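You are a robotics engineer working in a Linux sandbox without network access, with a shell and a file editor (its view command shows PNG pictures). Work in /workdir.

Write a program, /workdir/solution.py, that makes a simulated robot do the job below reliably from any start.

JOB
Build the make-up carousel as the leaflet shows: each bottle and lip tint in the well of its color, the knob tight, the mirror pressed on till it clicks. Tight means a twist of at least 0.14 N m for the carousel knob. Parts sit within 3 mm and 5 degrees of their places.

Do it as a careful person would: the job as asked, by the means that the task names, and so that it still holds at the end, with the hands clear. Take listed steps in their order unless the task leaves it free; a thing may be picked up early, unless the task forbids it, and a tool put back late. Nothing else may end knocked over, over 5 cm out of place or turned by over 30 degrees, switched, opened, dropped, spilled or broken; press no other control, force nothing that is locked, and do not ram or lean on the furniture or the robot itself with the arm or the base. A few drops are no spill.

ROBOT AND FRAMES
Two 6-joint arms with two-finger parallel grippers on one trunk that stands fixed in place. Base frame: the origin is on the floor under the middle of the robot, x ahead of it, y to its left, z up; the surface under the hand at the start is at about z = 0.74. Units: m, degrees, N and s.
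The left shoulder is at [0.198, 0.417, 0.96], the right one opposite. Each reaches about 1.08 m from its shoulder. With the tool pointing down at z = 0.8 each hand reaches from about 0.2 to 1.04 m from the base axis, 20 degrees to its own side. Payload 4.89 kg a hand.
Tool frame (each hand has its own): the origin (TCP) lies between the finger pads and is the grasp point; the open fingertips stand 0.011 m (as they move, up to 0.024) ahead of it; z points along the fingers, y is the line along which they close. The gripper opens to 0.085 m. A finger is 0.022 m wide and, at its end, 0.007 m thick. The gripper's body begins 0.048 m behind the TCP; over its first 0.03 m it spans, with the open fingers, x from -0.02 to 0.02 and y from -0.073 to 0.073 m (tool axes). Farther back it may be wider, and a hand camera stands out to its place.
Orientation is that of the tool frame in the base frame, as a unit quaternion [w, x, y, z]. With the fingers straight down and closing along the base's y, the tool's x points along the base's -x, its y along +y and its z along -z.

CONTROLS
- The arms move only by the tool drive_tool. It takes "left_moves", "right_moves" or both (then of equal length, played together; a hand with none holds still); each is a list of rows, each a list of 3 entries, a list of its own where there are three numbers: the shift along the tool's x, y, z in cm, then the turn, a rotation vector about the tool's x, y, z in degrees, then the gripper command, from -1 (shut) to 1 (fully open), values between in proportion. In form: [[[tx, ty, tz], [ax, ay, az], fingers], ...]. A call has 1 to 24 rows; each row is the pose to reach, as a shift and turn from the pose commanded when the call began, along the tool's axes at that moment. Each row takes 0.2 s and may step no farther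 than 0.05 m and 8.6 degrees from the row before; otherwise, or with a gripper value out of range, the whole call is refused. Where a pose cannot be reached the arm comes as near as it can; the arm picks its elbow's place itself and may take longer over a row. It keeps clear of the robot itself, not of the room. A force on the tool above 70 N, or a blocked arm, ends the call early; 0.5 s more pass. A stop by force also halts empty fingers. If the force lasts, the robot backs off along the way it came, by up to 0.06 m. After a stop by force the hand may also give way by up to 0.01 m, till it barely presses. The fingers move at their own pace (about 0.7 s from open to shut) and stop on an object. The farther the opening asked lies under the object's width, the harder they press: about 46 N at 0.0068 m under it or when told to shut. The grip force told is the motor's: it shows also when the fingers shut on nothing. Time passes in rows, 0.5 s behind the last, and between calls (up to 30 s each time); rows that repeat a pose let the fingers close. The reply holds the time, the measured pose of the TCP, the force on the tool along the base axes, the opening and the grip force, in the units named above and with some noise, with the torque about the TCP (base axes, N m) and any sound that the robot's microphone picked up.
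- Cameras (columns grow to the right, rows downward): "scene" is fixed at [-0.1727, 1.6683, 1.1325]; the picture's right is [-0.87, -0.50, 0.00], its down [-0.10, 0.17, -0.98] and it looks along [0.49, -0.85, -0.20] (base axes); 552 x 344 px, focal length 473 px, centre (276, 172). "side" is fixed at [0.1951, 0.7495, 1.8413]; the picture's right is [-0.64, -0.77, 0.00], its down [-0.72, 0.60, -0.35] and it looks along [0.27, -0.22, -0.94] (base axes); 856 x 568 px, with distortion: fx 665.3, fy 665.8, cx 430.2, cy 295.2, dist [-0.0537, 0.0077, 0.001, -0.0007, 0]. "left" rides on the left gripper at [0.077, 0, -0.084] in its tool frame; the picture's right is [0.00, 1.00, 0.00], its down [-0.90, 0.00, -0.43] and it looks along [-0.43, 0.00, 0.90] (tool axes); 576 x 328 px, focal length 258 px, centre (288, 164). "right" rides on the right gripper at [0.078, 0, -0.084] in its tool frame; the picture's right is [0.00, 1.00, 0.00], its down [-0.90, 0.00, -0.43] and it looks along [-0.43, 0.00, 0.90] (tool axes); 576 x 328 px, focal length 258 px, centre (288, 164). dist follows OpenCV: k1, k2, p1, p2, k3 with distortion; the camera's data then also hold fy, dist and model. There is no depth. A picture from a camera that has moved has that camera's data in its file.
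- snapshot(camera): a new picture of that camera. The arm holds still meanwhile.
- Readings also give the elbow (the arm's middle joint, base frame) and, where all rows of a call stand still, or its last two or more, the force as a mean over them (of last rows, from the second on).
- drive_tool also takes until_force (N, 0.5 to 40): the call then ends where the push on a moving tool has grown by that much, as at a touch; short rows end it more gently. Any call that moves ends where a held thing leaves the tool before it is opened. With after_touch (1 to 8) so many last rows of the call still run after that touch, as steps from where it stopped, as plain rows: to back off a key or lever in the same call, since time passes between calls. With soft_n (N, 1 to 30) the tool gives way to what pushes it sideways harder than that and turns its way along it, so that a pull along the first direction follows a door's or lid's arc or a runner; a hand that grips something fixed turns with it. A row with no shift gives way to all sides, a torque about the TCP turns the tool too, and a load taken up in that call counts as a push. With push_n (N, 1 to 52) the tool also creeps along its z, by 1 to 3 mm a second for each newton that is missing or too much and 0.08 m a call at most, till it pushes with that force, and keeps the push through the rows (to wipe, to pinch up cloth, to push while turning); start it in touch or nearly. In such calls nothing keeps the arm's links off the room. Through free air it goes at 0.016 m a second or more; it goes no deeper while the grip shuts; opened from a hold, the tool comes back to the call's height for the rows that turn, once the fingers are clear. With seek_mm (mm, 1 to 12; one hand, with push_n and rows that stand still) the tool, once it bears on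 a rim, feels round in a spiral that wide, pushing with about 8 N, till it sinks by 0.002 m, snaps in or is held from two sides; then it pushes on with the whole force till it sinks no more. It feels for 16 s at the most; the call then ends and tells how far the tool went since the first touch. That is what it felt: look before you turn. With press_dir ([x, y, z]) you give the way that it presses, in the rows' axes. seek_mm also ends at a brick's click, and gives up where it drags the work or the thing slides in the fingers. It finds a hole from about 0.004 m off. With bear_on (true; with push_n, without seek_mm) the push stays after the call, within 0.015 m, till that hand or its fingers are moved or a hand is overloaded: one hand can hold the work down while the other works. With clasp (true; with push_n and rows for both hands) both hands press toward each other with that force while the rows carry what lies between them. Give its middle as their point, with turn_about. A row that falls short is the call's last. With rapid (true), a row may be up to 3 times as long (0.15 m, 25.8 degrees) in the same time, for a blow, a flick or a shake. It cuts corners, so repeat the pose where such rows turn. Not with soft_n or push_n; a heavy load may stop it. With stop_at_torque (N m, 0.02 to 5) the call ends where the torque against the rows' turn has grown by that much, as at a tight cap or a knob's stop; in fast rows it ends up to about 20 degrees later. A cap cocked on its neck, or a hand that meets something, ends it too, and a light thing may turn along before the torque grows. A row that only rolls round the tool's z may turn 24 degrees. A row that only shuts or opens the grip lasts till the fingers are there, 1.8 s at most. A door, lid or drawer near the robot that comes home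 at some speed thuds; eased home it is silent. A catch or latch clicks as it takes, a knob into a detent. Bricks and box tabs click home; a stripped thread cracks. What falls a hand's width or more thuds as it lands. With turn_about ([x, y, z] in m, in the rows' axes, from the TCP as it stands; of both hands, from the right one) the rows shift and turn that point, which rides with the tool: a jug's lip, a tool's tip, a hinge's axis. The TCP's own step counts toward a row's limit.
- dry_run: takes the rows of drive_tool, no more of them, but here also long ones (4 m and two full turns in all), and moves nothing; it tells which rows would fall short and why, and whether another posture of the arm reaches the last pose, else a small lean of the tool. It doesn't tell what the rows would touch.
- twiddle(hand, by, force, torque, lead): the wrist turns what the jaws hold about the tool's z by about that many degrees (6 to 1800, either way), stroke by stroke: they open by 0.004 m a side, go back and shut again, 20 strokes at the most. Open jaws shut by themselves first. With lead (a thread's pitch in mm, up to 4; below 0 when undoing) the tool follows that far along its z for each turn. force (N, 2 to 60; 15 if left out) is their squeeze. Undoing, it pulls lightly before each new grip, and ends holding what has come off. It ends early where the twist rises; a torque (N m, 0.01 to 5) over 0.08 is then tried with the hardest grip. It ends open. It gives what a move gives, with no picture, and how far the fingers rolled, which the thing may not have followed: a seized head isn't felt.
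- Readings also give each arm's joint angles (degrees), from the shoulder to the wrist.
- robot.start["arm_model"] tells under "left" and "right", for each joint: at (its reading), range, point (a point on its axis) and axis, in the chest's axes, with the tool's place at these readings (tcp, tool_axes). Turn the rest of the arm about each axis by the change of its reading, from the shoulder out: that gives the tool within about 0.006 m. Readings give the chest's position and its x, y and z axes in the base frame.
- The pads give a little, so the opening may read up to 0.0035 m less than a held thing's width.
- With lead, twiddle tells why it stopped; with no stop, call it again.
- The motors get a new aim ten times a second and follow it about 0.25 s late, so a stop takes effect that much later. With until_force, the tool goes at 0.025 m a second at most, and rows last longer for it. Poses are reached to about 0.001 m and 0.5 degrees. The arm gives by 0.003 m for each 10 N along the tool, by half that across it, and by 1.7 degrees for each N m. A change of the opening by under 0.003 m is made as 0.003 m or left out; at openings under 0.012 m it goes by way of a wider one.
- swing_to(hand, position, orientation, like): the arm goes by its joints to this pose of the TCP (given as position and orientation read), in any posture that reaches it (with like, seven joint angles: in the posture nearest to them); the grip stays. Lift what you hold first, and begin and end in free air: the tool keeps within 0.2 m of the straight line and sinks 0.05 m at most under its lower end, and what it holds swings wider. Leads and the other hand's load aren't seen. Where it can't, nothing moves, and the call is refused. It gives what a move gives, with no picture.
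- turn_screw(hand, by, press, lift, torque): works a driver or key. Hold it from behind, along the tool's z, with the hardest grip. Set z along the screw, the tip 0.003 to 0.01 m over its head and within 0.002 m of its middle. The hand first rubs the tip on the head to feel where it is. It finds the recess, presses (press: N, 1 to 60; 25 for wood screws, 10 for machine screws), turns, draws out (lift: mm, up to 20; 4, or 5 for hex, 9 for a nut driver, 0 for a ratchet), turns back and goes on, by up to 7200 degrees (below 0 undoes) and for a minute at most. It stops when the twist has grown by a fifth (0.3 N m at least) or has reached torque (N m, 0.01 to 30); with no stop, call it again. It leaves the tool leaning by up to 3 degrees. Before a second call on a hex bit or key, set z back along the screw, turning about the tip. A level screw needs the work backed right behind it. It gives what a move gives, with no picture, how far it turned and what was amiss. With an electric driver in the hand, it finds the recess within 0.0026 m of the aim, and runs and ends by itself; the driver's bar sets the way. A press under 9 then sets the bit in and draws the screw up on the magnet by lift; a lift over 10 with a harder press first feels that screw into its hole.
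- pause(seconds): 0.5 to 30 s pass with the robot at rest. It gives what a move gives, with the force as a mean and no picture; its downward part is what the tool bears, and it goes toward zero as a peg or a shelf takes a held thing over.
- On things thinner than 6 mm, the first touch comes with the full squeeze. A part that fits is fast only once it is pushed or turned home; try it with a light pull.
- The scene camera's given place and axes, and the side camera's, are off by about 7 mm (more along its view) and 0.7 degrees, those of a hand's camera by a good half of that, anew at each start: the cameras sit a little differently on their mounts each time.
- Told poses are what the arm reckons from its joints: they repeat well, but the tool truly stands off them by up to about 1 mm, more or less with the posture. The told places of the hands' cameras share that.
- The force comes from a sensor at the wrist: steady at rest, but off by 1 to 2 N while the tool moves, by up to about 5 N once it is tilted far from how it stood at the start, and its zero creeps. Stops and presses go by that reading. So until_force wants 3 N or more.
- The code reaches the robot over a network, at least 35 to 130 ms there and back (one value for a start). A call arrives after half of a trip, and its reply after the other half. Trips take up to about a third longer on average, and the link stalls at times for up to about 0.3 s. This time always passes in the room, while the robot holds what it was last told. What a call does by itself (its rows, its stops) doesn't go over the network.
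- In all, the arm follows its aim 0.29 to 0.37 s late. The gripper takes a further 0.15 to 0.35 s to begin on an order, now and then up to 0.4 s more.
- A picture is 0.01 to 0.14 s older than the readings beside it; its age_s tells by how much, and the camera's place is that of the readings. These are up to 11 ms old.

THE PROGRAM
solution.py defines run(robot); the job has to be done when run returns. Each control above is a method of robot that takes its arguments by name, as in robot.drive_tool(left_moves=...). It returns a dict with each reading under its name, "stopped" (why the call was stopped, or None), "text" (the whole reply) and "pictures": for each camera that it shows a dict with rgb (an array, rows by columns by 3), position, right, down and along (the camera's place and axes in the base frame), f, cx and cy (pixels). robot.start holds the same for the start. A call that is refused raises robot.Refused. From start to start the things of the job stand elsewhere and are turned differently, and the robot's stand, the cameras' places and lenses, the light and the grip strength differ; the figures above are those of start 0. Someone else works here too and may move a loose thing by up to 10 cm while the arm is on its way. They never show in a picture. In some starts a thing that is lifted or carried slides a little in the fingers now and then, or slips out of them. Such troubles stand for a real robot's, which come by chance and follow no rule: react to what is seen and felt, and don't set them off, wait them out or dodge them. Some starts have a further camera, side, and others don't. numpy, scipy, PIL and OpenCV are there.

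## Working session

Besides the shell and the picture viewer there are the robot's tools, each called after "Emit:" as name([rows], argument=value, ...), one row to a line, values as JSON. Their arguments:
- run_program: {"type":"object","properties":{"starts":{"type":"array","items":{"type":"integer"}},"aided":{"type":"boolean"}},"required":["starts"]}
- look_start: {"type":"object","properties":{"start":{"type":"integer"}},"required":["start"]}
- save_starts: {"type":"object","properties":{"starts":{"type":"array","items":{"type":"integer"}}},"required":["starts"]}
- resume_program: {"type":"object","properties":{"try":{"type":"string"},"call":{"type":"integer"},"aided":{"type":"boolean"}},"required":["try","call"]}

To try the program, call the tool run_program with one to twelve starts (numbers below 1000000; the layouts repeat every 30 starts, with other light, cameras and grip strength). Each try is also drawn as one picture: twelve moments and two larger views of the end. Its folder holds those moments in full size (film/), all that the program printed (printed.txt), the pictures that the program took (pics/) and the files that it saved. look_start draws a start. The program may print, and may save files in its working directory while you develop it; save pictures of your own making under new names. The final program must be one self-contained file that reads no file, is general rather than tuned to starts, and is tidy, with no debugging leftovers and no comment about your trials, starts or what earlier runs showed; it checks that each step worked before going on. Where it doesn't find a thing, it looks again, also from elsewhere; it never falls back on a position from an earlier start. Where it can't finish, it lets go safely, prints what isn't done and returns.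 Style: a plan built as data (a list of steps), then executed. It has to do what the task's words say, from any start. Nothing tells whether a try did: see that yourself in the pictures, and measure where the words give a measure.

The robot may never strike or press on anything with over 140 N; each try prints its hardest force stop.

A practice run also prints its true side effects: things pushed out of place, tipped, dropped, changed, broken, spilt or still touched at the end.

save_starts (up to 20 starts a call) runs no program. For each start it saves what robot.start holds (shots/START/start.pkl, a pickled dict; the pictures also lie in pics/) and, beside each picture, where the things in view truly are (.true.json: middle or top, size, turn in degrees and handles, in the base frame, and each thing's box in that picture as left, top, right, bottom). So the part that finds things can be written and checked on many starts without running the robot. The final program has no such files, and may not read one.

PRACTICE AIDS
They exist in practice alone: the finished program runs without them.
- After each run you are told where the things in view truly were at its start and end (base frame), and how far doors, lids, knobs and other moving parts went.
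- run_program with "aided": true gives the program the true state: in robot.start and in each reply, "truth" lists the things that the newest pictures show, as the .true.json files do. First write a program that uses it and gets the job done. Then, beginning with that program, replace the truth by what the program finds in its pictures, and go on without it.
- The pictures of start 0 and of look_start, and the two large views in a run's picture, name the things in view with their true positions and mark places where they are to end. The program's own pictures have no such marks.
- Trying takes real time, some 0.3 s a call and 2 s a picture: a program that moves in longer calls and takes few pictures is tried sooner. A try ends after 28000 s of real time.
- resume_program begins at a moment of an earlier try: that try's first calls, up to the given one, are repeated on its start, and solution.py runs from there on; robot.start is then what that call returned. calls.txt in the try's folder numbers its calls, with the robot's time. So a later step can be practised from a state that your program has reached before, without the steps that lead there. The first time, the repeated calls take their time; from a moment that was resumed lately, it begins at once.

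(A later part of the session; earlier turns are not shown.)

```bash
cd /workdir && cat src/d_fit.py
```

```text
# ---------------------------------------------------------------------------
# Pictures, and fitting a part's edges to them
# ---------------------------------------------------------------------------

EDGE_CHANNELS = np.array([[0.30, 0.45, 0.15], [0.70, -0.70, 0.0], [-0.30, -0.30, 0.60]], np.float32)
FAINT_EDGE = 2.0
DIRECTIONS = 12


TRAY_HUE = np.array([0.08, 0.23])

# Each paint against the tray, in logarithms: the corners of its patch of hues (red and blue
# over green), the spread about that patch, and its range of brightness.
PAINTS = {
    "tray": ([(0.0, -0.04), (0.0, 0.02)], 0.04, (-0.9, 0.4)),
    "wood": ([(0.02, -0.37), (0.11, -0.56)], 0.035, (-0.4, 0.7)),
    "shade": ([(0.0, -0.12), (0.0, 0.04)], 0.05, (-1.6, -0.4)),
    "marble": ([(-0.06, -0.20), (-0.05, -0.27)], 0.04, (0.15, 1.2)),
    "cream": ([(-0.03, -0.29), (0.01, -0.37)], 0.04, (-0.2, 0.9)),
    "steel": ([(-0.08, -0.20), (-0.04, -0.34)], 0.04, (-0.6, 1.2)),
    "iron": ([(-0.04, -0.10), (-0.05, -0.33)], 0.04, (-1.1, -0.3)),
    "black": ([(-0.03, -0.08), (-0.04, -0.30)], 0.07, (-2.5, -0.55)),
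    "rose": ([(0.19, -0.21), (0.27, -0.25)], 0.05, (-0.7, 0.7)),
    "gold": ([(0.17, -0.3), (0.26, -0.6), (0.32, -1.2), (0.2, -1.1), (0.0, -0.7), (-0.04, -0.48), (0.14, -0.5)],
             0.035, (-1.1, 1.0)),
    "red": ([(0.85, -0.2), (1.9, -0.2), (1.9, 0.05), (0.95, 0.0)], 0.09, (-1.6, -0.1)),
    "teal": ([(-0.50, -0.18), (-2.00, -0.24)], 0.12, (-1.4, 0.4)),
    "yellow": ([(0.14, -1.00), (0.13, -2.30)], 0.09, (-0.8, 0.5)),
    "blue": ([(-0.17, 0.30), (-0.55, 0.80)], 0.11, (-1.5, 0.3)),
    "pink": ([(0.45, 0.00), (0.78, 0.10)], 0.08, (-0.6, 0.7)),
    "orange": ([(0.55, -0.75), (0.70, -1.40)], 0.11, (-0.8, 0.5)),
    "purple": ([(0.38, 0.35), (0.70, 0.85)], 0.11, (-1.4, 0.4)),
    "brown": ([(0.33, -0.27), (0.47, -0.38), (0.52, -0.6), (0.36, -0.55)], 0.04, (-1.7, -0.2)),
}


def as_map(shares):
    """Values from 0 to 1, packed into bytes."""
    return cv2.convertScaleAbs(shares, alpha=255)


def sample(image, pixels):
    """An image's values at fractional pixel positions; those of a packed map come unpacked."""
    grid = np.asarray(pixels, np.float32)
    shape = grid.shape[:-1] + image.shape[2:]
    if not grid.size:
        return np.zeros(shape)
    values = cv2.remap(image, grid.reshape(-1, *grid.shape[-2:]), None, cv2.INTER_LINEAR, borderMode=cv2.BORDER_REPLICATE)
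    return values.reshape(shape) * np.float32(1 / 255 if image.dtype == np.uint8 else 1)


def tally(image, pixels, moves):
    """The sum of a map over the pixels for each move of them all, beside their number."""
    sums = sample(image, pixels.astype(np.float32) + moves[:, None].astype(np.float32)).sum(1)
    return np.array([sums, np.full(len(moves), len(pixels))])


@functools.cache
def hue_chart(name):
    """How much each hue, in hundredths from -2.5 on, looks like the paint."""
    corners, spread, _ = PAINTS[name]
    outside = np.ones((500, 500), np.uint8)
    cv2.fillPoly(outside, [np.round((np.array(corners) + 2.5) * 100).astype(np.int32)], 0)
    return as_map(np.exp(-0.5 * (cv2.distanceTransform(outside, cv2.DIST_L2, 5) / (100 * spread)) ** 2))


class Camera:
    """A hand's camera: its lens, and as they are learnt, its place on the tool and the tray's colour in it."""

    def __init__(self, picture, tool):
        axes = np.array([picture["right"], picture["down"], picture["along"]]).T
        self.given = tool.inverse @ Pose(picture["position"], Rotation.from_matrix(axes).as_matrix())
        self.error = Pose()
        self.focal = picture["f"]
        self.centre = np.array([picture["cx"], picture["cy"]]) - 0.5
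        self.size = np.array(np.shape(picture["rgb"])[1::-1])
        self.tray_colour = np.append(TRAY_HUE, 4.7)
        self.calibrated = False


class Sight:
    """What a hand's camera has before it, with the tool in some pose."""

    def __init__(self, device, tool, opening, load=None, grip=None):
        self.device, self.tool, self.load = device, tool, load
        self.focal, self.centre, self.size = device.focal, device.centre, device.size
        self.hand = [(tool, gripper_pieces(opening))] + ([(tool @ grip, load.shape.pieces)] if load else [])

    @property
    def camera(self):
        return self.tool @ self.device.given @ self.device.error

    def project(self, points):
        local = self.camera.inverse @ points
        return self.centre + self.focal * local[..., :2] / np.maximum(local[..., 2:], 1e-4)

    def rays(self, pixels):
        plane = (np.asarray(pixels, float) - self.centre) / self.focal
        return np.concatenate([plane, np.ones_like(plane[..., :1])], -1) @ self.camera.R.T

    def contains(self, pixels, border=4):
        return ((pixels > border) & (pixels < self.size - 1 - border)).all(-1)


class View(Sight):
    """A sight with its picture."""

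    def __init__(self, rgb, *sight):
        super().__init__(*sight)
        rgb = cv2.GaussianBlur(np.asarray(rgb, np.float32), (0, 0), 0.7)
        self.channels = rgb @ EDGE_CHANNELS.T
        logs = np.log(rgb + 6)
        colour = np.dstack([logs[..., [0, 2]] - logs[..., 1:2], np.log(rgb.mean(2) + 6)])
        on_tray = (np.linalg.norm(colour[..., :2] - TRAY_HUE, axis=2) < 0.1) & (colour[..., 2] > 3.9)
        if on_tray.mean() > 0.05:
            self.device.tray_colour = np.median(colour[on_tray], 0)
        self.colour = (colour - self.device.tray_colour).astype(np.float16)
        self.paints = {}

    def paint(self, name):
        """A map of how much each pixel looks like the paint."""
        if name not in self.paints:
            colour = self.colour.astype(np.float32)
            beyond = colour[..., 2] - np.clip(colour[..., 2], *PAINTS[name][2])
            likeness = sample(hue_chart(name), (colour[..., :2] + 2.5) * 100) * np.exp(-0.5 * (beyond / 0.15) ** 2)
            self.paints[name] = as_map(likeness * (1 - self.paint("wood") / 255) if name == "gold" else likeness)
        return self.paints[name]

    def edge_maps(self):
        """Thinned and blurred edges, one map for each direction, stacked below one another."""
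        gx, gy = (cv2.Sobel(self.channels, -1, *order, ksize=3, scale=0.125) for order in ((1, 0), (0, 1)))
        xx, xy, yy = (gx * gx).sum(2), (gx * gy).sum(2), (gy * gy).sum(2)
        angle = 0.5 * np.arctan2(2 * xy, xx - yy)
        strength = np.sqrt(np.hypot(2 * xy, xx - yy))
        here = np.stack(np.meshgrid(*(np.arange(n, dtype=np.float32) for n in self.size)), -1)
        across = np.dstack([np.cos(angle), np.sin(angle)])
        beside = [cv2.remap(strength, here + side * across, None, cv2.INTER_LINEAR) for side in (-1, 1)]
        crest = (strength >= np.maximum(*beside)) * np.clip((strength - 0.4 * FAINT_EDGE) / (1.6 * FAINT_EDGE), 0, 1)
        off = (np.abs(wrap(np.degrees(angle) - 180 * k / DIRECTIONS, 180)) for k in range(DIRECTIONS))
        return np.vstack([as_map(2.6 * cv2.GaussianBlur(crest * np.clip((30 - each) / 15, 0, 1), (0, 0), 0.9))
                          for each in off])

    def edge_support(self, edges, moves):
        """A tally of how well edges of the right direction pass through an outline's points."""
        direction = np.round(np.arctan2(edges.normals[:, 1], edges.normals[:, 0]) * DIRECTIONS / np.pi) % DIRECTIONS
        return tally(self.edge_maps, edges.pixels + direction[:, None] * [0, self.size[1]], moves)

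    def pixels_around(self, thing, count):
        """A grid of about count by count pixels over the thing."""
        corners = self.project(thing.pose @ thing.shape.cloud[::5])
        low, high = np.maximum(corners.min(0) - 3, 1), np.minimum(corners.max(0) + 3, self.size - 2)
        step = max(1.0, np.sqrt(np.maximum(high - low, 0).prod()) / count)
        return np.stack(np.meshgrid(*(np.arange(a, b, step) for a, b in zip(low, high))), -1).reshape(-1, 2)

    def uncovered(self, things=()):
        """A mask of the pixels that neither the hand, its load nor these things cover."""
        mask = np.full(self.size[::-1], 255, np.uint8)
        for pose, pieces in self.hand + [thing.placed for thing in things]:
            for piece in Solids((pose, pieces)).pieces:
                local = (self.camera.inverse @ pose) @ piece.corners(MM)
                if local[:, 2].min() > 0.005:
                    corners = self.centre + self.focal * local[:, :2] / local[:, 2:]
                    cv2.fillConvexPoly(mask, cv2.convexHull(corners.round().astype(np.int32)), 0)
        return mask


def piece_edges(piece, eye, spacing):
    """Points and directions along a piece's marked edges, in its own frame, seen from eye."""
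    def line(start, end):
        count = max(2, int(np.linalg.norm(end - start) / spacing))
        shares = (np.arange(count)[:, None] + 0.5) / count
        return start + (end - start) * shares, np.tile(unit(end - start), (count, 1))

    if not piece.round:
        for index in [i for i, name in enumerate("xyz") if name in piece.edges]:
            for signs in itertools.product((-1, 1), repeat=2):
                yield line(*(piece.half * np.insert(signs, index, end) for end in (-1, 1)))
        return
    radius, height = piece.half[0], piece.half[2]
    angles = np.linspace(0, 2 * np.pi, max(12, int(2 * np.pi * radius / spacing)), endpoint=False)
    ring = np.stack([np.cos(angles), np.sin(angles), 0 * angles], 1)
    for name, level in (("t", height), ("b", -height)):
        if name in piece.edges:
            yield ring * radius + UP * level, ring[:, [1, 0, 2]] * [-1, 1, 0]
    away = np.hypot(eye[0], eye[1])
    if "s" in piece.edges and away > 1.2 * radius:
        for side in (-1, 1):
            rim = toward(bearing_of(eye) + side * np.degrees(np.arccos(radius / away))) * radius
            yield line(rim - UP * height, rim + UP * height)


@dataclass
class Outline:
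    """The edge points of a part that a view should show."""
    points: np.ndarray
    pixels: np.ndarray
    normals: np.ndarray
    share: float


def in_the_way(view, thing, others):
    """The gripper and those of the other placed parts that may hide some of the thing."""
    eye, middle = view.camera.p, thing.middle
    line = middle - eye
    near = view.hand[:1 if view.load and view.load.kind == thing.kind else 2]
    for pose, pieces in others:
        along = np.clip((pose.p - eye) @ line / (line @ line), 0.0, 1.0)
        if np.linalg.norm(eye + along * line - pose.p) < thing.shape.extent + extent_of(pieces):
            near.append((pose, pieces))
    return Solids(*near)


def outline(view, thing, others=(), step=3.0):
    eye, pose = view.camera.p, thing.pose
    distance = np.linalg.norm(thing.middle - eye)
    if not view.contains(view.project(thing.middle), -view.focal * thing.shape.extent / distance):
        return Outline(np.zeros((0, 3)), np.zeros((0, 2)), np.zeros((0, 2)), 0.0)
    points, directions = [np.zeros((0, 3))], [np.zeros((0, 3))]
    for piece in thing.shape.pieces:
        frame = pose @ piece.pose
        for where, along in piece_edges(piece, frame.inverse @ eye, step * distance / view.focal):
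            points.append(frame @ where)
            directions.append(along @ frame.R.T)
    points, directions = np.vstack(points), np.vstack(directions)
    facing = Solids(thing.placed).cast(eye, points - eye, -0.12 * MM)[0] > 0.999
    points, directions = points[facing], directions[facing]
    pixels = view.project(points)
    along = view.project(points + directions * MM) - pixels
    free = in_the_way(view, thing, others).cast(eye, points - eye, 0.6 * MM)[0] > 0.985
    keep = view.contains(pixels) & free
    return Outline(points[keep], pixels[keep], unit(along[keep])[:, ::-1] * [1, -1],
                   keep.sum() / max(1, len(keep)))


def edge_strength(view, pixels, normals):
    """How sharply the picture changes across the normals, less what it changes along them."""
    def change(way):
        step = sample(view.channels, pixels + way) - sample(view.channels, pixels - way)
        return np.linalg.norm(step, axis=-1) / 1.4

    return np.maximum(change(0.7 * normals) - 0.5 * change(0.7 * normals[..., ::-1] * [1, -1]), 0)


def nearest_edges(view, pixels, normals, reach):
    """For each outline point the offset to the picture's edge, and a weight for it."""
    offsets = np.arange(-reach - 0.5, reach + 0.75, 0.5)
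    normals = normals[:, None]
    strength = edge_strength(view, pixels[:, None] + offsets[:, None] * normals, normals)
    before, here, after = strength[:, :-2], strength[:, 1:-1], strength[:, 2:]
    merit = np.where((here >= before) & (here > after) & (here > FAINT_EDGE),
                     np.sqrt(here) * np.exp(-(offsets[1:-1] / reach) ** 2), 0.0)
    best = np.arange(len(merit)), merit.argmax(1)
    bend = np.minimum(before[best] - 2 * here[best] + after[best], -1e-6)
    offset = offsets[1:-1][best[1]] + 0.25 * np.clip((before[best] - after[best]) / bend, -2, 2)
    return offset, np.where(merit[best] > 0, np.minimum(here[best] / 8.0, 1.0), 0.0)


def best_shift(view, edges, reach):
    """The shift in pixels that lays the whole outline best on the picture's edges."""
    ticks = np.arange(-reach, reach + 0.5)
    shifts = np.stack(np.meshgrid(ticks, ticks), -1).reshape(-1, 2)
    merit = view.edge_support(edges, shifts)[0]
    return shifts[(merit * (1 - 0.1 * (shifts ** 2).sum(1) / reach ** 2)).argmax()]


def edge_equations(view, pose, edges, reach, shift):
    """Offsets to the picture's edges, their weights, and how they change with part and camera."""
    offset, weight = nearest_edges(view, edges.pixels + shift, edges.normals, reach)
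    weight = weight / (1 + (offset / (0.35 * reach)) ** 2) ** 2
    camera = view.camera
    local = camera.inverse @ edges.points
    depth = local[:, 2:]
    slope = view.focal / depth * np.hstack(
        [edges.normals, -(edges.normals * local[:, :2]).sum(1, keepdims=True) / depth])
    world, degree = slope @ camera.R.T, np.pi / 180
    by_part = np.hstack([world, np.cross(edges.points - pose.p, world) * degree])
    by_camera = -np.hstack([slope, np.cross(local, slope) * degree])
    return offset + edges.normals @ shift, weight, by_part, by_camera


class Tie:
    """How far a part may lie off a pose: in mm along and in degrees about a frame's axes."""

    def __init__(self, pose, shifts, turns, frame=None):
        frame = frame or Pose(pose.p)
        lever = np.cross(np.eye(3), frame.p - pose.p).T * np.pi / 180
        change = np.block([[frame.R.T, frame.R.T @ lever], [np.zeros((3, 3)), frame.R.T]])
        change /= np.append(np.multiply(shifts, MM), turns)[:, None]
        self.pose, self.stiffness = Pose(pose.p, pose.R), change.T @ change

    def pull(self, pose):
        return self.stiffness @ np.append(self.pose.p - pose.p, turn_of(self.pose.R @ pose.R.T))


def fit(things, ties, views, others=(), search=0, reaches=(3, 2, 1.5, 1.5), mount_tie=None):
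    """Moves the things, and with a tie for it the camera's mount, till their edges fit the views.

    With search, two rounds first look that many pixels around for each outline as a whole.
    """
    device, size = views[0].device, 6 * len(things) + 6
    for wide, reach in [(search, 2.5), (search // 2, 2.5)][:2 * bool(search)] + [(0, r) for r in reaches]:
        normal, right = np.zeros((size, size)), np.zeros(size)
        for index, (thing, tie) in enumerate(zip(things, ties)):
            own = np.arange(6) + 6 * index
            both = np.append(own, np.arange(size - 6, size))
            normal[np.ix_(own, own)] += tie.stiffness
            right[own] += tie.pull(thing.pose)
            around = [other.placed for other in [*things, *others] if other is not thing]
            for view in views:
                edges = outline(view, thing, around)
                if len(edges.points) < 10 or (wide and edges.share < 0.5):
                    continue
                shift = best_shift(view, edges, wide) if wide else np.zeros(2)
                offset, weight, *slopes = edge_equations(view, thing.pose, edges, reach, shift)
                slopes = np.hstack(slopes)
                normal[np.ix_(both, both)] += slopes.T @ (slopes * weight[:, None])
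                right[both] += slopes.T @ (weight * offset)
        if mount_tie:
            normal[-6:, -6:] += mount_tie.stiffness
            right[-6:] += mount_tie.pull(device.error)
            steps = np.linalg.solve(normal, right).reshape(-1, 6)
            device.error = device.error @ Pose(steps[-1, :3], turn(*steps[-1, 3:]))
        else:
            steps = np.linalg.solve(normal[:-6, :-6], right[:-6]).reshape(-1, 6)
        for thing, step in zip(things, steps):
            thing.pose = Pose(thing.pose.p + step[:3], turn(*step[3:]) @ thing.pose.R)
```

```bash
cd /workdir && cat src/h_search.py; cat exp/dev.py; cat exp/ov.py | head -70; cat exp/lib.py | head -90
```

```text
# ---------------------------------------------------------------------------
# Finding the tray and the parts in pictures
# ---------------------------------------------------------------------------

SEARCH_PITCH = 3 * MM
TRAY_BORDER = 5.5 * MM
FOUND, SURE = 0.48, 0.68


def painted(views, points, paint):
    """The mean over the views of a paint at these points, and how many views show each."""
    total, count = np.zeros((2, *points.shape[:-1]))
    for view in views:
        pixels = view.project(points)
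        shown = view.contains(pixels) & (sample(view.uncovered(), pixels) > 0.99)
        total += shown * sample(view.paint(paint), pixels)
        count += shown
    return total / np.maximum(count, 1), count


def largest_patch(mask, least):
    labels, count = ndimage.label(ndimage.binary_opening(mask, iterations=3))
    sizes = np.bincount(labels.ravel())[1:]
    return labels == sizes.argmax() + 1 if count and sizes.max() > least else None


def find_tray(views, level):
    """The tray's frame (y away from the robot) and half sizes, and whether all of it was seen."""
    pitch = 0.003
    grid = level_grid(Pose([0.7, 0.0, level], turn(z=20)), (0.8, 1.2), pitch)
    purple, seen = painted(views, grid, "tray")
    region = largest_patch(purple > 0.45, 0.01 / pitch ** 2)
    if region is None:
        return None
    centre, size, angle = cv2.minAreaRect(grid[region][:, :2].astype(np.float32))
    if size[0] < size[1]:
        size, angle = size[::-1], angle + 90
    if toward(angle + 90)[:2] @ centre < 0:
        angle += 180
    tray, half = Pose([*centre, level], turn(z=angle)), np.array(size) / 2 + TRAY_BORDER
    around = (np.abs((tray.inverse @ grid)[..., :2]) < half + 0.02).all(-1)
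    return tray, half, (seen[around] > 0).mean() > 0.95


def find_leaflet(scene, views):
    """The ends of the leaflet's lower edge; if it isn't seen, all the room behind the tray."""
    pitch, (half_length, half_depth) = 0.003, scene.tray_half
    behind = scene.tray @ Pose([0.0, half_depth + 0.14, -TRAY_THICKNESS])
    grid = level_grid(behind, (half_length + 0.1, 0.13), pitch)
    white = ndimage.binary_closing(painted(views, grid, "steel")[0] > 0.55, iterations=3)
    region = largest_patch(white, 0.008 / pitch ** 2)
    if region is not None:
        hull = cv2.convexHull((behind.inverse @ grid[region])[:, :2].astype(np.float32))
        corners = np.pad(cv2.approxPolyDP(hull, 0.008, True)[:, 0], ((0, 0), (0, 1)))
        left, right = max(zip(corners, np.roll(corners, -1, 0)), key=lambda side: side[1][0] - side[0][0])
        if right[0] - left[0] > 0.3:
            return behind @ np.array([left + 0.02 * unit(left - right), right + 0.02 * unit(right - left)])
    return behind @ np.array([[-half_length, -0.12, 0.0], [half_length, -0.12, 0.0]])


@functools.cache
def probes(kind):
    """Points just inside the part, which have their piece's paint, and just outside, which don't."""
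    shape, groups = SHAPES[kind], {}
    for piece in shape.pieces:
        if piece.paint:
            skin = piece.pose.inverse @ surface_points([piece], 5 * MM)
            inside = piece.pose @ (skin * np.maximum(1 - 2 * MM / piece.half, 0.0))
            outside = piece.pose @ (skin * (1 + 5 * MM / piece.half))
            outside = outside[Solids((Pose(), shape.pieces)).distance(outside) > 3 * MM]
            groups.setdefault((piece.paint, 1.0), []).extend(inside)
            groups.setdefault((piece.paint, -0.5), []).extend(outside)
    chance = np.random.default_rng(0)
    return {key: chance.permutation(points)[:40] for key, points in groups.items() if points}


class PaintVolume:
    """How strongly the views agree on a paint at each place over the table."""

    def __init__(self, scene, views, known, region=None):
        centre, half = region or (scene.tray.p, scene.tray_half + (0.14, 0.12))
        self.scene, self.views = scene, views
        self.grid = level_grid(Pose(centre, scene.tray.R), half, SEARCH_PITCH)
        self.grid[..., 2] = scene.ground(self.grid)
        self.masks = [view.uncovered(known) for view in views]
        self.layers = {}
        table = sum(painted(views, self.grid, paint)[0] for paint in ("tray", "wood")) > 0.6
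        self.on_table = ndimage.binary_fill_holes(
            ndimage.distance_transform_edt(~ndimage.binary_opening(table, iterations=3)) < 9)
        if scene.leaflet.n:
            self.on_table &= KDTree(scene.leaflet.data[:, :2]).query(self.grid[..., :2])[0] > 0.012

    def layer(self, paint, index):
        if (paint, index) not in self.layers:
            points = (self.grid + UP * index * SEARCH_PITCH).astype(np.float32)
            total, count = np.zeros((2, *points.shape[:2]), np.float32)
            for view, mask in zip(self.views, self.masks):
                pixels = view.project(points).astype(np.float32)
                shown = cv2.remap(mask, pixels, None, cv2.INTER_NEAREST) > 0
                total += shown * sample(view.paint(paint), pixels)
                count += shown
            self.layers[paint, index] = np.pad((total / (count + 0.3)) ** 1.3, 40)
        return self.layers[paint, index]

    def match(self, kind, stance):
        """For each place of the grid, how well the part in that stance explains the paints."""
        rows, columns = self.grid.shape[:2]
        merits = {paint: np.zeros((rows, columns), np.float32) for paint, _ in probes(kind)}
        for (paint, sign), points in probes(kind).items():
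            cells = np.round((stance @ points) / SEARCH_PITCH).astype(int)
            cells = cells[(cells[:, 2] >= 0) & (cells[:, 2] < 26)] + (40, 40, 0)
            for x, y, z in cells:
                merits[paint] += self.layer(paint, z)[y:y + rows, x:x + columns] * np.float32(sign / len(cells))
        floors = [np.maximum(merit, 0) + (0.01 if paint in BOTTLES + TINTS else 0.1) for paint, merit in merits.items()]
        return np.prod(floors, 0) ** (1 / len(floors)) * self.on_table

    def seeds(self, kind, stance, count):
        """The likeliest places of the part in one stance, each with its poses for all turns."""
        shape, paints = SHAPES[kind], {paint for paint, _ in probes(kind)}
        self.layers = {key: layer for key, layer in self.layers.items() if key[0] in paints}
        period = shape.symmetry if stance.tilt < 1 else 180 if shape.flips and stance.tilt > 89 else 360
        stances = [Pose(R=turn(z=yaw)) @ stance for yaw in np.arange(0, max(period, 1), 10)]
        merits = np.array([self.match(kind, each).astype(np.float16) for each in stances])
        best = merits.max(0).astype(np.float32)
        peaks = np.argwhere((best == ndimage.maximum_filter(best, 7)) & (best > max(0.12, 0.4 * best.max())))
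        for y, x in sorted(peaks, key=lambda peak: -best[tuple(peak)])[:count]:
            top, left = max(0, y - 4), max(0, x - 4)
            near = merits[:, top:y + 5, left:x + 5]
            spots = [np.unravel_index(each.argmax(), each.shape) for each in near]
            order = np.argsort(-near.max((1, 2)))[:36 if shape.shiny else 4]
            yield [Pose(self.grid[top + spots[k][0], left + spots[k][1]], self.scene.tray.R) @ stances[k]
                   for k in order]


def agreement(thing, views, others, shifts=np.zeros((1, 3))):
    """How well the pictures bear out the thing's edges and paints, from 0 to 1, for each shift."""
    around = [other.placed for other in others if other is not thing]
    solids = Solids(thing.placed)
    (support, spill), paints = np.zeros((2, 2, len(shifts))), collections.defaultdict(float)
    for view in views:
        edges = outline(view, thing, around, 3.0 if len(shifts) == 1 else 4.5)
        if len(edges.points) < 8 or edges.share < 0.25:
            continue
        moves = view.project(thing.middle + shifts) - view.project(thing.middle)
        support += view.edge_support(edges, moves)
        inner = view.pixels_around(thing, 12)
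        pixels = np.vstack([inner, edges.pixels + 2.5 * edges.normals, edges.pixels - 2.5 * edges.normals])
        depth, index = solids.cast(view.camera.p, view.rays(pixels))
        shown = depth < in_the_way(view, thing, around).cast(view.camera.p, view.rays(pixels), MM)[0]
        hit, count = np.isfinite(depth)[len(inner):], len(edges.pixels)
        spilt = ~hit & np.roll(hit, count)
        names = np.array([piece.paint for piece in solids.pieces])[index]
        for name in set(names[shown]) - {""}:
            paints[name] += tally(view.paint(name), pixels[shown & (names == name)], moves)
            beside = pixels[len(inner):][spilt & (np.roll(names[len(inner):], count) == name)]
            spill += tally(view.paint(name), beside, moves)
    if not paints:
        return np.zeros(len(shifts))
    sums, counts = np.swapaxes(list(paints.values()), 0, 1)
    colour = np.minimum(np.average(sums / counts, 0, counts ** 0.5) / 0.7, 1.0) * (1 - 0.6 * spill[0] / (spill[1] + 1))
    return (support[0] / support[1]) ** 0.7 * colour ** 0.5


def by_score(thing):
    return thing.score


def shift_grid(reach, pitch, heights):
    ticks = np.arange(-reach, reach + pitch / 2, pitch)
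    return np.stack(np.meshgrid(ticks, ticks, heights), -1).reshape(-1, 3) * MM


def shifted(thing, views, others, shifts):
    scores = agreement(thing, views, others, shifts)
    return Thing(thing.kind, thing.pose.moved(shifts[scores.argmax()]), scores.max())


def fitted(thing, views, others):
    thing = Thing(thing.kind, thing.pose)
    fit([thing], [resting_tie(thing, views)], views, others, reaches=(2.5, 2, 2, 1.5))
    thing.score = agreement(thing, views, others)[0]
    return thing


def best_of(kind, poses, views, others):
    """The thing that fits the views best, starting from about these poses."""
    deep = len(views) > 2
    coarse = shift_grid(7.5, 1.5, np.arange(-8, 9, 4) if deep else [0])
    fine = shift_grid(4.5, 0.75, np.arange(-6, 7, 1.5) if deep else [0])
    trials = sorted((shifted(Thing(kind, pose), views, others, coarse) for pose in poses), key=by_score)[-3:]
    if trials[-1].score < 0.25:
        return trials[-1]
    best = max((fitted(thing, views, others) for thing in trials), key=by_score)
    for _ in range(2):
        other = shifted(best, views, others, fine)
        if best.pose.gap(other.pose)[0] < 0.8 * MM:
            break
        best = max(best, fitted(other, views, others), key=by_score)
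    return best


def best_spin(thing, views, others, spins):
    """The thing as the views show it to be turned about its axis, if it is a tier."""
    trials = [Thing(thing.kind, thing.pose @ Pose(R=turn(z=spin)))
              for spin in (spins if thing.shape.symmetry == 360 else [0])]
    for trial in trials:
        trial.score = agreement(trial, views, others)[0]
    return max(trials, key=by_score)


def overlap(a, b):
    """Whether two things take up much of the same room."""
    small, large = sorted((a, b), key=lambda thing: thing.shape.extent)
    if np.linalg.norm(a.middle - b.middle) > a.shape.extent + b.shape.extent:
        return False
    return (Solids(large.placed).distance(small.pose @ small.shape.cloud[::3]) < 1.5 * MM).mean() > 0.25


def resting_tie(thing, views):
    """A resting part's freedom in a fit: several views may also tell its height and a lean."""
    if thing.pose.tilt < 2:
        upright = Pose(thing.pose.p, turn_onto(thing.pose.axis, UP) @ thing.pose.R)
        return Tie(upright, (6, 6, 3 if len(views) > 2 else 0.7), (0.05, 0.05, 10), Pose(thing.middle))
    if len(views) > 2:
        return Tie(thing.pose, (6, 6, 3), (5, 5, 10), Pose(thing.middle))
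    return Tie(thing.pose, (6, 6, 0.7), (0.3, 0.3, 10), Pose(thing.middle))


def search(scene, views, kinds, known, region=None, least=FOUND):
    """The things of these kinds that the views show beside the known ones, and their stands."""
    volume, found = PaintVolume(scene, views, known, region), []
    candidates = {kind: [] for kind in kinds}
    for kind, things in candidates.items():
        forms = [f"{kind} on {STANDS[kind][0]}", kind] if kind in STANDS else [kind]
        for form, stance in [(form, stance) for form in forms for stance in SHAPES[form].stances()]:
            for poses in volume.seeds(form, stance, kinds.count(kind) + 3):
                if sum(thing.score > SURE for thing in things) >= kinds.count(kind):
                    break
                if not any(overlap(Thing(form, poses[0]), other) for other in known):
                    things.append(best_of(form, poses, views, known))
    wanted = list(kinds)
    ranked = sorted(((kind, thing) for kind, things in candidates.items() for thing in things),
                    key=lambda pair: -pair[1].score - 0.05 * (pair[0] != pair[1].kind))
    for kind, thing in ranked:
        if kind in wanted and thing.score > 0.7 * least and not any(overlap(thing, other) for other in found):
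            wanted.remove(kind)
            found.append(thing)
    for index, thing in enumerate(found if len(found) > 1 else []):
        found[index] = best_of(thing.kind, [thing.pose], views, known + found[:index] + found[index + 1:])
    return [part for thing in found if thing.score > least for part in off_stand(thing)]


def off_stand(thing):
    kind, _, stand = thing.kind.partition(" on ")
    if not stand:
        return [thing]
    return [Thing(kind, thing.pose @ Pose(UP * STANDS[kind][1]), thing.score), Thing(stand, thing.pose)]




# ======================= dev harness (not part of the solution) =======================
import pickle, json, os, time, traceback, glob, sys
DEV = json.load(open('/workdir/dev.json'))
WALL = {}; LOGF = None; T0 = time.time()
def say(*a):
    builtins.print(*a, file=LOGF, flush=True)
import builtins
print = lambda *a: say('  >', *a)
def mm(v, n=1): return np.round(np.asarray(v, float) * 1000, n).tolist()
class Spy:
    def __init__(s, robot, n=0):
        s.r, s.n, s.start, s.Refused, s.truth, s.t = robot, n, robot.start, robot.Refused, None, 0
    def __getattr__(s, name):
        f = getattr(s.r, name)
        def g(**k):
            s.n += 1
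            t0 = time.time(); rep = f(**k); WALL[name] = WALL.get(name, 0) + time.time() - t0
            s.t = rep.get('time_s', s.t)
            if rep.get('truth'): s.truth = rep['truth']
            opts = {a: b for a, b in k.items() if 'moves' not in a and a != 'press_dir'}
            side = 'right' if 'right_moves' in k or k.get('hand') == 'right' else 'left'
            if name not in ('snapshot', 'dry_run') and (opts or rep.get('stopped') or abs(rep[side + '_contact_force'][2]) > 9 or 'sound' in rep['text']):
                txt = [l for l in rep['text'].split('\n') if not l.startswith(('left_', 'right_', 'chest', 'time_s', 'truth')) and 'joints allow' not in l]
                say('    #%d %s %s z=%.1f F=%s w=%.1f | %s' % (s.n, name[:5], opts, rep[side + '_position'][2] * 1e3, rep[side + '_contact_force'], rep[side + '_width'] * 1e3, ' '.join(txt).replace('the force on the tool changed by as much as was asked; the commanded pose now lies on the row\'s line, as far along as the tool got', 'TOUCH').replace(' (left hand)', '')[:DEV.get('text', 160)]))
            return rep
        return g
def plain(P): return None if P is None else (P.p, P.R)
def state_of(b):
    T = b.scene.things; ix = lambda t: T.index(t) if t in T else None
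    return dict(things=[(t.kind, plain(t.pose), t.score, ix(t.host)) for t in T], tray=(plain(b.scene.tray), b.scene.tray_half), leaflet=b.scene.leaflet.data,
                hands=[((plain(h.camera.given), plain(h.camera.error)), h.camera.tray_colour, h.camera.calibrated, h.asked, ix(h.load), plain(h.grip), plain(h.pose), h.opening) for h in b.hands], seen=b.lookout.last_seen)
def restore(b, S):
    sc = b.scene; sc.things = [Thing(k, Pose(*p), s) for k, p, s, h in S['things']]
    for t, (k, p, s, h) in zip(sc.things, S['things']): t.host = None if h is None else sc.things[h]
    sc.set_tray(Pose(*S['tray'][0]), S['tray'][1]); sc.leaflet = KDTree(S['leaflet']); b.lookout.last_seen = S['seen']
    for h, (m, c, cal, asked, load, grip, pose, w) in zip(b.hands, S['hands']):
        h.camera.given, h.camera.error, h.camera.tray_colour, h.camera.calibrated, h.asked = Pose(*m[0]), Pose(*m[1]), c, cal, asked
        h.load, h.grip = None if load is None else sc.things[load], grip and Pose(*grip)
def traced(cls, name, after):
    f = getattr(cls, name)
    def g(self, *a, **k):
        fin = after(self, *a, **k)
        try: r = f(self, *a, **k)
        except Setback as e: say('  !', name, e); raise
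        fin(r); return r
    setattr(cls, name, g)
def delta(frame, a, b): return '%s %s' % (mm(frame.R.T @ (b.p - a.p), 2), np.round(frame.R.T @ turn_of(b.R @ a.R.T), 1).tolist())
def t_accept(self, thing, seen):
    say('  seen', thing.kind, '%.2f' % seen.score, delta(B.cur.pose, thing.pose, seen.pose), 't%.0f' % seen.pose.tilt); return lambda r: 0
def t_host(self, host, views, *a, **k):
    p = host.pose; return lambda r: say('  host', host.kind, np.round(r, 2), delta(B.cur.pose, p, host.pose))
def t_load(self, hand, *a, **k):
    g = hand.grip; return lambda r: say('  load p%d' % B.shots, np.round(r, 2), delta(Pose(), g, hand.grip), 'w%.1f' % (hand.opening * 1e3), true_error(hand.load))
NAMES = {'carousel foot': 'foot', 'turntable bearing': 'bearing', 'large carousel tier': 'large tier', 'carousel divider': 'divider', 'carousel spacer': 'spacer', 'small carousel tier': 'small tier'}
def kind_of(n): return NAMES.get(n) or n.split()[0] + (' bottle' if 'lacquer' in n else ' tint' if 'tint' in n else '')
def true_error(thing):
    T = B.robot.truth; T = T['things'] if isinstance(T, dict) else T or []
    T = [t for t in T if kind_of(t['name']) == thing.kind]
    if not T: return ''
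    t = min(T, key=lambda t: np.linalg.norm(t['centre'] - thing.middle))
    return 'TRUE %s t%.0f/%.0f' % (mm(t['centre'] - thing.middle, 0), t['tilt'], thing.pose.tilt)
def t_take(self, thing, tr):
    g = tr.grasp; B.cur = tr.hand
    say('  take #%d' % B.robot.n, thing.kind, tr.hand.side, 'c%.0f lean %.0f world %.0f/%.0f tip %s gap %.0f' % (tr.cost, -np.degrees(np.arctan2(g.tool.R[2, 0], -g.tool.R[2, 2])), 180 - (tr.source @ g.tool).tilt, 180 - (tr.goal @ g.tool).tilt, mm(g.tool @ (UP * tip_reach(g.width)), 0), (tr.opening - g.width) * 500)); return lambda r: 0
def t_look(self):
    def fin(v):
        B.cur = self; B.shots += 1
        pickle.dump(dict(state_of(B), side=self.side, call=B.robot.n, truth=B.robot.truth), open('st/%03d.pkl' % B.shots, 'wb')); say('  pic', B.shots) if DEV.get('pics') else 0
    return fin
def checkpoint(b, i):
    b.hands[0].read(b.robot.pause(seconds=0.5))
    pickle.dump(dict(state_of(b), call=b.robot.n), open('cp%02d.pkl' % i, 'wb'))
    say('CP %d call %d t=%.0f cpu=%.0f pic=%d' % (i, b.robot.n, b.robot.t, time.process_time(), b.shots), PLAN[i].kind if i < len(PLAN) else '')
def t_perform(self, step):
    i = [k for k, s in enumerate(PLAN) if s is step][0]
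    if i > DEV.get('until', 99): raise KeyboardInterrupt
    if i != DEV.get('step'): checkpoint(self, i)
    return lambda r: 0
_run, _init = run, Builder.__init__
def b_init(self, robot):
    global B
    if DEV.get('resume'): robot.start = dict(robot.start, pictures=pickle.load(open('/workdir/runs/%s/start.pkl' % DEV['resume'], 'rb')))
    pickle.dump(robot.start['pictures'], open('start.pkl', 'wb'))
    _init(self, robot); B = self; self.cur, self.shots = self.hands[0], 0
    if DEV.get('resume'):
        S = pickle.load(open('/workdir/runs/%s/cp%02d.pkl' % (DEV['resume'], DEV['step']), 'rb')); restore(self, S); robot.n = S['call']
        self.lookout.survey = lambda: None
    perform, done = self.perform, PLAN[:DEV.get('step', 0)] + [PLAN[i] for i in DEV.get('skip', [])]
    self.perform = lambda step: None if any(step is s for s in done) else perform(step)
Builder.__init__ = b_init
for c, n, f in ((Lookout, 'accept', t_accept), (Lookout, 'follow_host', t_host), (Lookout, 'follow_load', t_load), (Builder, 'take', t_take), (Hand, 'look', t_look), (Builder, 'perform', t_perform)):
    traced(c, n, f)
def run(robot):
    global LOGF
    LOGF = open('log.txt', 'w'); os.makedirs('st', exist_ok=True)
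    try: _run(Spy(robot))
    except KeyboardInterrupt: pass
    except Exception: say(traceback.format_exc()[-400:] if not isinstance(sys.exception(), Setback) else ''); builtins.print('EXC', traceback.format_exc()[-60:])
    builtins.print(open('log.txt').read().count('CP '), 'CPs', [l.strip()[2:] for l in open('log.txt') if 'Trying' in l or 'Stopping' in l][-4:])
    import resource; say('MB', resource.getrusage(0).ru_maxrss >> 10)
    say('END t=%.0f cpu=%.0f wall=%.0f' % (B.robot.t, time.process_time(), time.time() - T0), {k: round(v) for k, v in WALL.items()})
# usage: ov.py run "[pic numbers]" cols scale [crop x0,y0,x1,y1] [nodraw]
from lib import *
def load_state(run,n):
    S=pickle.load(open(f'/workdir/runs/{run}/st/{n:03d}.pkl','rb'))
    T=[Thing(k,Pose(*p),s) for k,p,s,h in S['things']]
    for t,x in zip(T,S['things']): t.host=None if x[3] is None else T[x[3]]
    m,c,cal,asked,load,grip,pose,w=S['hands'][S['side']=='right']
    fs=[f for f in sorted(glob.glob(f'/workdir/runs/{run}/pics/*.png')) if f.endswith(('left.png','right.png')) and '/000_' not in f]
    f=fs[n-1+len(fs)-len(glob.glob(f'/workdir/runs/{run}/st/*.pkl'))]
    pic=json.load(open(f[:-4]+'.json')); pic['rgb']=cv2.imread(f)[:,:,::-1].copy()
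    cam=Camera(pic,Pose(*pose)); cam.given,cam.error,cam.tray_colour=Pose(*m[0]),Pose(*m[1]),c
    v=View(pic['rgb'],cam,Pose(*pose),w,None if load is None else T[load],grip and Pose(*grip)); v.raw=pic['rgb']
    return v,T,S
if __name__=='__main__':
    run=glob.glob('/workdir/runs/'+sys.argv[1]+'*')[0].split('/')[-1]; sc=float(sys.argv[4]); ims=[]
    for n in eval(sys.argv[2]):
        v,T,S=load_state(run,n); v.raw=(255*(v.raw/255.)**0.8).astype(np.uint8)
        im=overlay(v,[] if len(sys.argv)>6 else T,sc)
        if len(sys.argv)>5 and sys.argv[5]!='-':
            x0,y0,x1,y1=(np.array(eval(sys.argv[5]))*sc).astype(int); im=im[y0:y1,x0:x1].copy()
        cv2.putText(im,str(n),(3,14),0,0.5,(0,255,255),1); ims.append(im)
    sheet(ims,int(sys.argv[3]),'/workdir/pics/a.png')
import pickle,sys,glob,json,time
for f in sorted(glob.glob('/workdir/src/*.py')): exec(compile(open(f).read(),f,'exec'))
from show import sheet
class FakeRobot:
    class Refused(Exception): pass
    def __init__(s,n): s.start=pickle.load(open(f'/workdir/shots/{n%30}/start.pkl','rb'))
def truth(s): return json.load(open(f'/workdir/shots/{s%30}/pics/000_scene.true.json'))['things']
def runlog(s): return pickle.load(open(sorted(glob.glob(f'/workdir/runs/0*_start{s}/log.pkl'))[-1],'rb'))
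def views_of(log,mounts=None):
    mounts=mounts or {'left':Pose(),'right':Pose()}; V=[]
    for l in log:
        v=View(l['pic'],Camera(mounts[l['cam']]),Pose(l['p'],l['R']),l['w']); v.tag=l['tag']; v.cam=l['cam']; v.raw=l['pic']['rgb']; V.append(v)
    return V
def pic_log(run):
    out=[]
    for f in sorted(glob.glob(run+'/pics/*.png')):
        n,cam=f.split('/')[-1][:-4].split('_')
        if n=='000' or cam not in('left','right'): continue
        pic=json.load(open(f[:-4]+'.json')); pic['rgb']=cv2.imread(f)[:,:,::-1].copy()
        ax=Rotation.from_matrix(np.array([pic['right'],pic['down'],pic['along']]).T).as_matrix()
        tool=Pose(pic['position'],ax)@CAMERA_ON_TOOL.inverse
        out.append(dict(cam=cam,pic=pic,p=tool.p,R=tool.R,w=0.085,tag=''))
    return out
def survey_log(s):
    run=sorted(glob.glob(f'/workdir/runs/00[78]_start{s}'))[-1]; L=pic_log(run)
    k=0
    for l in L:
        if l['pic']['position'][2]>1.22: l['tag']='wide'
        else: l['tag']='survey' if k<8 else 'calib'; k+=1
    return L
STARTS=[0,2,4,5,6,7,8,9,10,12,13,15,16,17,25]
def scene_of(V):
    sc=Scene(); sc.set_tray(*find_tray([v for v in V if v.cam=='left'],sc.level)[:2]); sc.set_leaflet(*find_leaflet(sc,[v for v in V if v.cam=='left'])); return sc
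def ortho(V,frame,half,pitch,z=0.0):
    g=level_grid(frame.raised(z),half,pitch); acc=np.zeros(g.shape); W=np.zeros(g.shape[:2])
    for v in V:
        px=v.project(g); w=v.contains(px)*(sample(v.uncovered(),px)>0.99)*unit(v.camera.p-g)[...,2]**60+1e-30
        b=w>W; acc[b]=sample(v.raw.astype(np.float32),px)[b]; W[b]=w[b]
    return acc[::-1,:,::-1].astype(np.uint8).copy()
NAMES={'carousel foot':'foot','turntable bearing':'bearing','large carousel tier':'large tier','carousel divider':'divider','carousel spacer':'spacer','small carousel tier':'small tier'}
def kind_of(n): return NAMES.get(n) or n.split()[0]+(' bottle' if 'lacquer' in n else ' tint')
def true_things(T,upright=True):
    out=[]
    for t in T:
        k=kind_of(t['name'])
        if upright and t['tilt']>2: continue
        out.append(Thing(k,Pose([*t['centre'][:2],t['foot_top_z'][0]],turn(z=t['yaw']))))
    return out
def overlay(v,things,S=2,colour=(0,255,0)):
    im=cv2.resize(v.raw[:,:,::-1],None,fx=S,fy=S,interpolation=cv2.INTER_CUBIC)
    for t in things:
        e=outline(v,t,[o.placed for o in things if o is not t])
        for p in (e.pixels+0.5)*S-0.5: cv2.circle(im,(int(p[0]*16),int(p[1]*16)),12,colour,-1,cv2.LINE_AA,4)
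    return im
def calibrated(s):
    p,R,T=pickle.load(open('/workdir/pics/cal.pkl','rb'))[s]
    V=views_of(survey_log(s),{'left':Pose(p,R),'right':Pose()})
    return V,[Thing(k,Pose(a,b)) for k,a,b in T]
def detected(s):
    p,R,T=pickle.load(open(f'/workdir/pics/det{s}.pkl','rb'))
    V=views_of(survey_log(s),{'left':Pose(p,R),'right':Pose()})
    return V,[Thing(k,Pose(a,b),c) for k,a,b,c in T]
def crop(v,t,others=(),S=None,size=150,draw=True,pad=1.3):
    c=v.project(t.middle); half=pad*v.focal*t.shape.extent/(v.camera.inverse@t.middle)[2]; S=size/2/half
    M=np.array([[S,0,(half-c[0])*S],[0,S,(half-c[1])*S]])
    im=cv2.warpAffine((255*(v.raw[:,:,::-1]/255.)**0.8).astype(np.uint8),M,(size,size),flags=cv2.INTER_CUBIC)
    if draw:
        e=outline(v,t,[o.placed for o in others if o is not t])
        for p in e.pixels@M[:,:2].T+M[:,2]: cv2.circle(im,(int(p[0]*16),int(p[1]*16)),12,(0,255,0),-1,cv2.LINE_AA,4)
    return im
def crops(V,t,T=(),n=4,**k):
    ok=[v for v in V if v.contains(v.project(t.middle),12) and (v.camera.inverse@t.middle)[2]>0 and outline(v,t).share>0.6]
    ok=sorted(ok,key=lambda v:np.linalg.norm(v.camera.p-t.middle))[:n]
    ims=[crop(v,t,T,**k) for v in ok]; sz=k.get('size',150)
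    return ims+[np.zeros((sz,sz,3),np.uint8)]*(n-len(ims))
def mm(v,n=1): return np.round(np.asarray(v,float)*1000,n).tolist()
def builder_at(run,name):
    """A Builder without a robot, in a saved state."""
    run=sorted(glob.glob('/workdir/runs/'+run+'*'))[0]; S=pickle.load(open(f'{run}/{name}.pkl','rb'))
    b=Builder(FakeRobot(int(run.split('start')[-1]))); sc=b.scene
    sc.things=[Thing(k,Pose(*p),s) for k,p,s,h in S['things']]
    for t,x in zip(sc.things,S['things']): t.host=None if x[3] is None else sc.things[x[3]]
    sc.set_tray(Pose(*S['tray'][0]),S['tray'][1]); sc.leaflet=KDTree(S['leaflet'])
    for h,(m,c,cal,asked,load,grip,pose,w) in zip(b.hands,S['hands']):
        h.camera.given,h.camera.error,h.camera.tray_colour,h.camera.calibrated,h.asked=Pose(*m[0]),Pose(*m[1]),c,cal,asked
        h.load,h.grip,h.pose,h.opening=None if load is None else sc.things[load],grip and Pose(*grip),Pose(*pose),w
    return b
```

```bash
cd /workdir && sed -n 420,440p src/k_work.py; cat lg; ls runs | tail -12; sed -n '/CP 18/,$p' runs/032_start36/log.txt | cut -c1-200 | head -70
```

```text
    def perform(self, step):
        for hand in self.hands:
            hand.shunned.clear()
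        for _ in range(ATTEMPTS):
            try:
                done = self.attempt(step)
                self.transfer = None
                if done:
                    return
            except Setback as setback:
                print(f"Trying again: {setback}.")
                self.recover()
        raise Failure(f"the {step.kind} could not be put in its place")


#!/bin/sh
# usage: lg [run prefix] -> compact log
cat $(ls -d /workdir/runs/${1}* | tail -1)/log.txt | sed "s/np.float64(\([0-9.]\{4\}\)[0-9]*)/\1/; s/{'until_force': /uf/; s/} z/ z/; s/, /,/g; s/stopped in row/r/; s/-0\.0,/0,/g; s/-0\.0\]/0]/g; s/\b0\.0\b/0/g; s/^ *//; s/ drive / /" | grep -v pause | cut -c1-${2:-220}
031_start33
031_start36
032_start30
032_start34
032_start35
032_start36
032_start37
032_start38
032_start39
032_start40
032_start44
032_start55
CP 18 call 837 t=1211 cpu=208 pic=242 mirror
  seen mirror 0.63 [-0.99, -0.22, 0.13] [1.0, 0.3, -1.5] t95
  take #849 mirror right c23 lean -45 world 50/45 tip [-0.0, 4.0, 33.0] gap 6
  seen mirror 0.55 [-0.08, -0.59, 0.36] [0.2, -0.1, 0.8] t95
    #858 drive {'until_force': 7.0} z=766.8 F=[0.7, -0.6, 1.0] w=63.8 | 
  seen mirror 0.52 [-0.15, -0.03, 0.03] [-0.2, -0.1, 0.3] t96
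  load p250 0.43 [0.11, -0.18, 0.09] [0.4, -0.0, 0.3] w52.4 
  load p253 0.55 [-3.94, 0.92, -2.95] [-0.3, -2.1, 0.2] w52.4 
  host small tier 0.46 [0.18, 0.2, 0.56] [1.4, 0.0, -1.5]
  host knob 0.83 [0.73, 1.05, 0.74] [0.0, 0.0, 0.0]
    #873 drive {'until_force': 5.0} z=979.2 F=[0.6, 0.1, 0.4] w=52.4 | 
  load p254 0.4 [-1.67, 0.51, -1.42] [-0.1, -0.9, -0.2] w52.4 
  host small tier 0.55 [0.1, 0.02, -0.73] [-1.4, -0.0, 1.3]
  host knob 0.86 [0.28, -0.09, 0.26] [0.0, 0.0, 0.0]
    #876 drive {'until_force': 3.5} z=977.9 F=[1.0, 0.1, 1.5] w=52.4 | stopped in row 3 (right hand): TOUCH
  > caught 2.8
    #879 drive {'until_force': 3.5} z=977.9 F=[1.1, 0.0, 1.2] w=52.4 | stopped in row 17 (right hand): TOUCH
  > gauge -2.8
  load p255 0.48 [-3.33, -5.91, -3.19] [0.7, -1.3, 2.2] w52.4 
  host small tier 0.55 [-0.14, 0.11, -0.42] [-0.1, -0.0, 0.1]
  host knob 0.89 [0.26, -0.07, 0.27] [-0.0, -0.0, -0.0]
    #883 drive {'until_force': 3.5} z=977.6 F=[0.7, 0.0, 1.7] w=52.4 | stopped in row 7 (right hand): TOUCH
  > caught -0.6
  load p256 0.37 [-1.22, 0.03, -1.37] [-0.8, -0.1, 0.5] w52.4 
  host small tier 0.52 [-0.22, -0.13, -0.33] [0.5, 0.0, -0.4]
  host knob 0.89 [0.27, 0.07, 0.31] [0.0, 0.0, 0.0]
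    #887 drive {'until_force': 3.5} z=974.1 F=[1.1, -1.3, 1.2] w=52.4 | 
    #888 drive {'until_force': 3.5} z=967.6 F=[1.0, -1.3, 2.2] w=52.4 | stopped in row 9 (right hand): TOUCH
  > press touch -1.4
    #889 drive {'until_force': np.float64(32.0)} z=967.5 F=[0.3, -2.0, 7.2] w=52.4 | 
    #890 drive {'until_force': np.float64(27.0)} z=967.4 F=[-0.4, -2.6, 11.8] w=52.4 | 
  host small tier 0.59 [-0.21, 0.55, -0.51] [-0.1, -0.0, 0.1]
  host small tier 0.62 [0.04, 0.01, 0.11] [-0.1, 0.0, -0.4]
  > seated mirror 0.2 [-3.0, 1.5, -4.0] 0.0 False
  > Trying again: the mirror is not on its seat.
  > Trying again: the mirror is nowhere to be seen.
  > Trying again: the mirror is nowhere to be seen.
  > Trying again: the mirror is nowhere to be seen.
  > Trying again: the mirror is nowhere to be seen.
  > Trying again: the mirror is nowhere to be seen.
  > Trying again: the mirror is nowhere to be seen.
  > Trying again: the mirror is nowhere to be seen.
  > Trying again: the mirror is nowhere to be seen.
  > Trying again: the mirror is nowhere to be seen.
  > Stopping: the mirror could not be put in its place. Not done: mirror.
MB 285
END t=1814 cpu=320 wall=2466 {'dry_run': 107, 'drive_tool': 1610, 'snapshot': 171, 'pause': 48}
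```

```bash
cd /workdir/exp && export OMP_NUM_THREADS=1 OPENBLAS_NUM_THREADS=1 && python ov.py 032_start36 "[249,250,253,254,255,256]" 3 1.6 130,60,450,328
```

```text
(no output)
```

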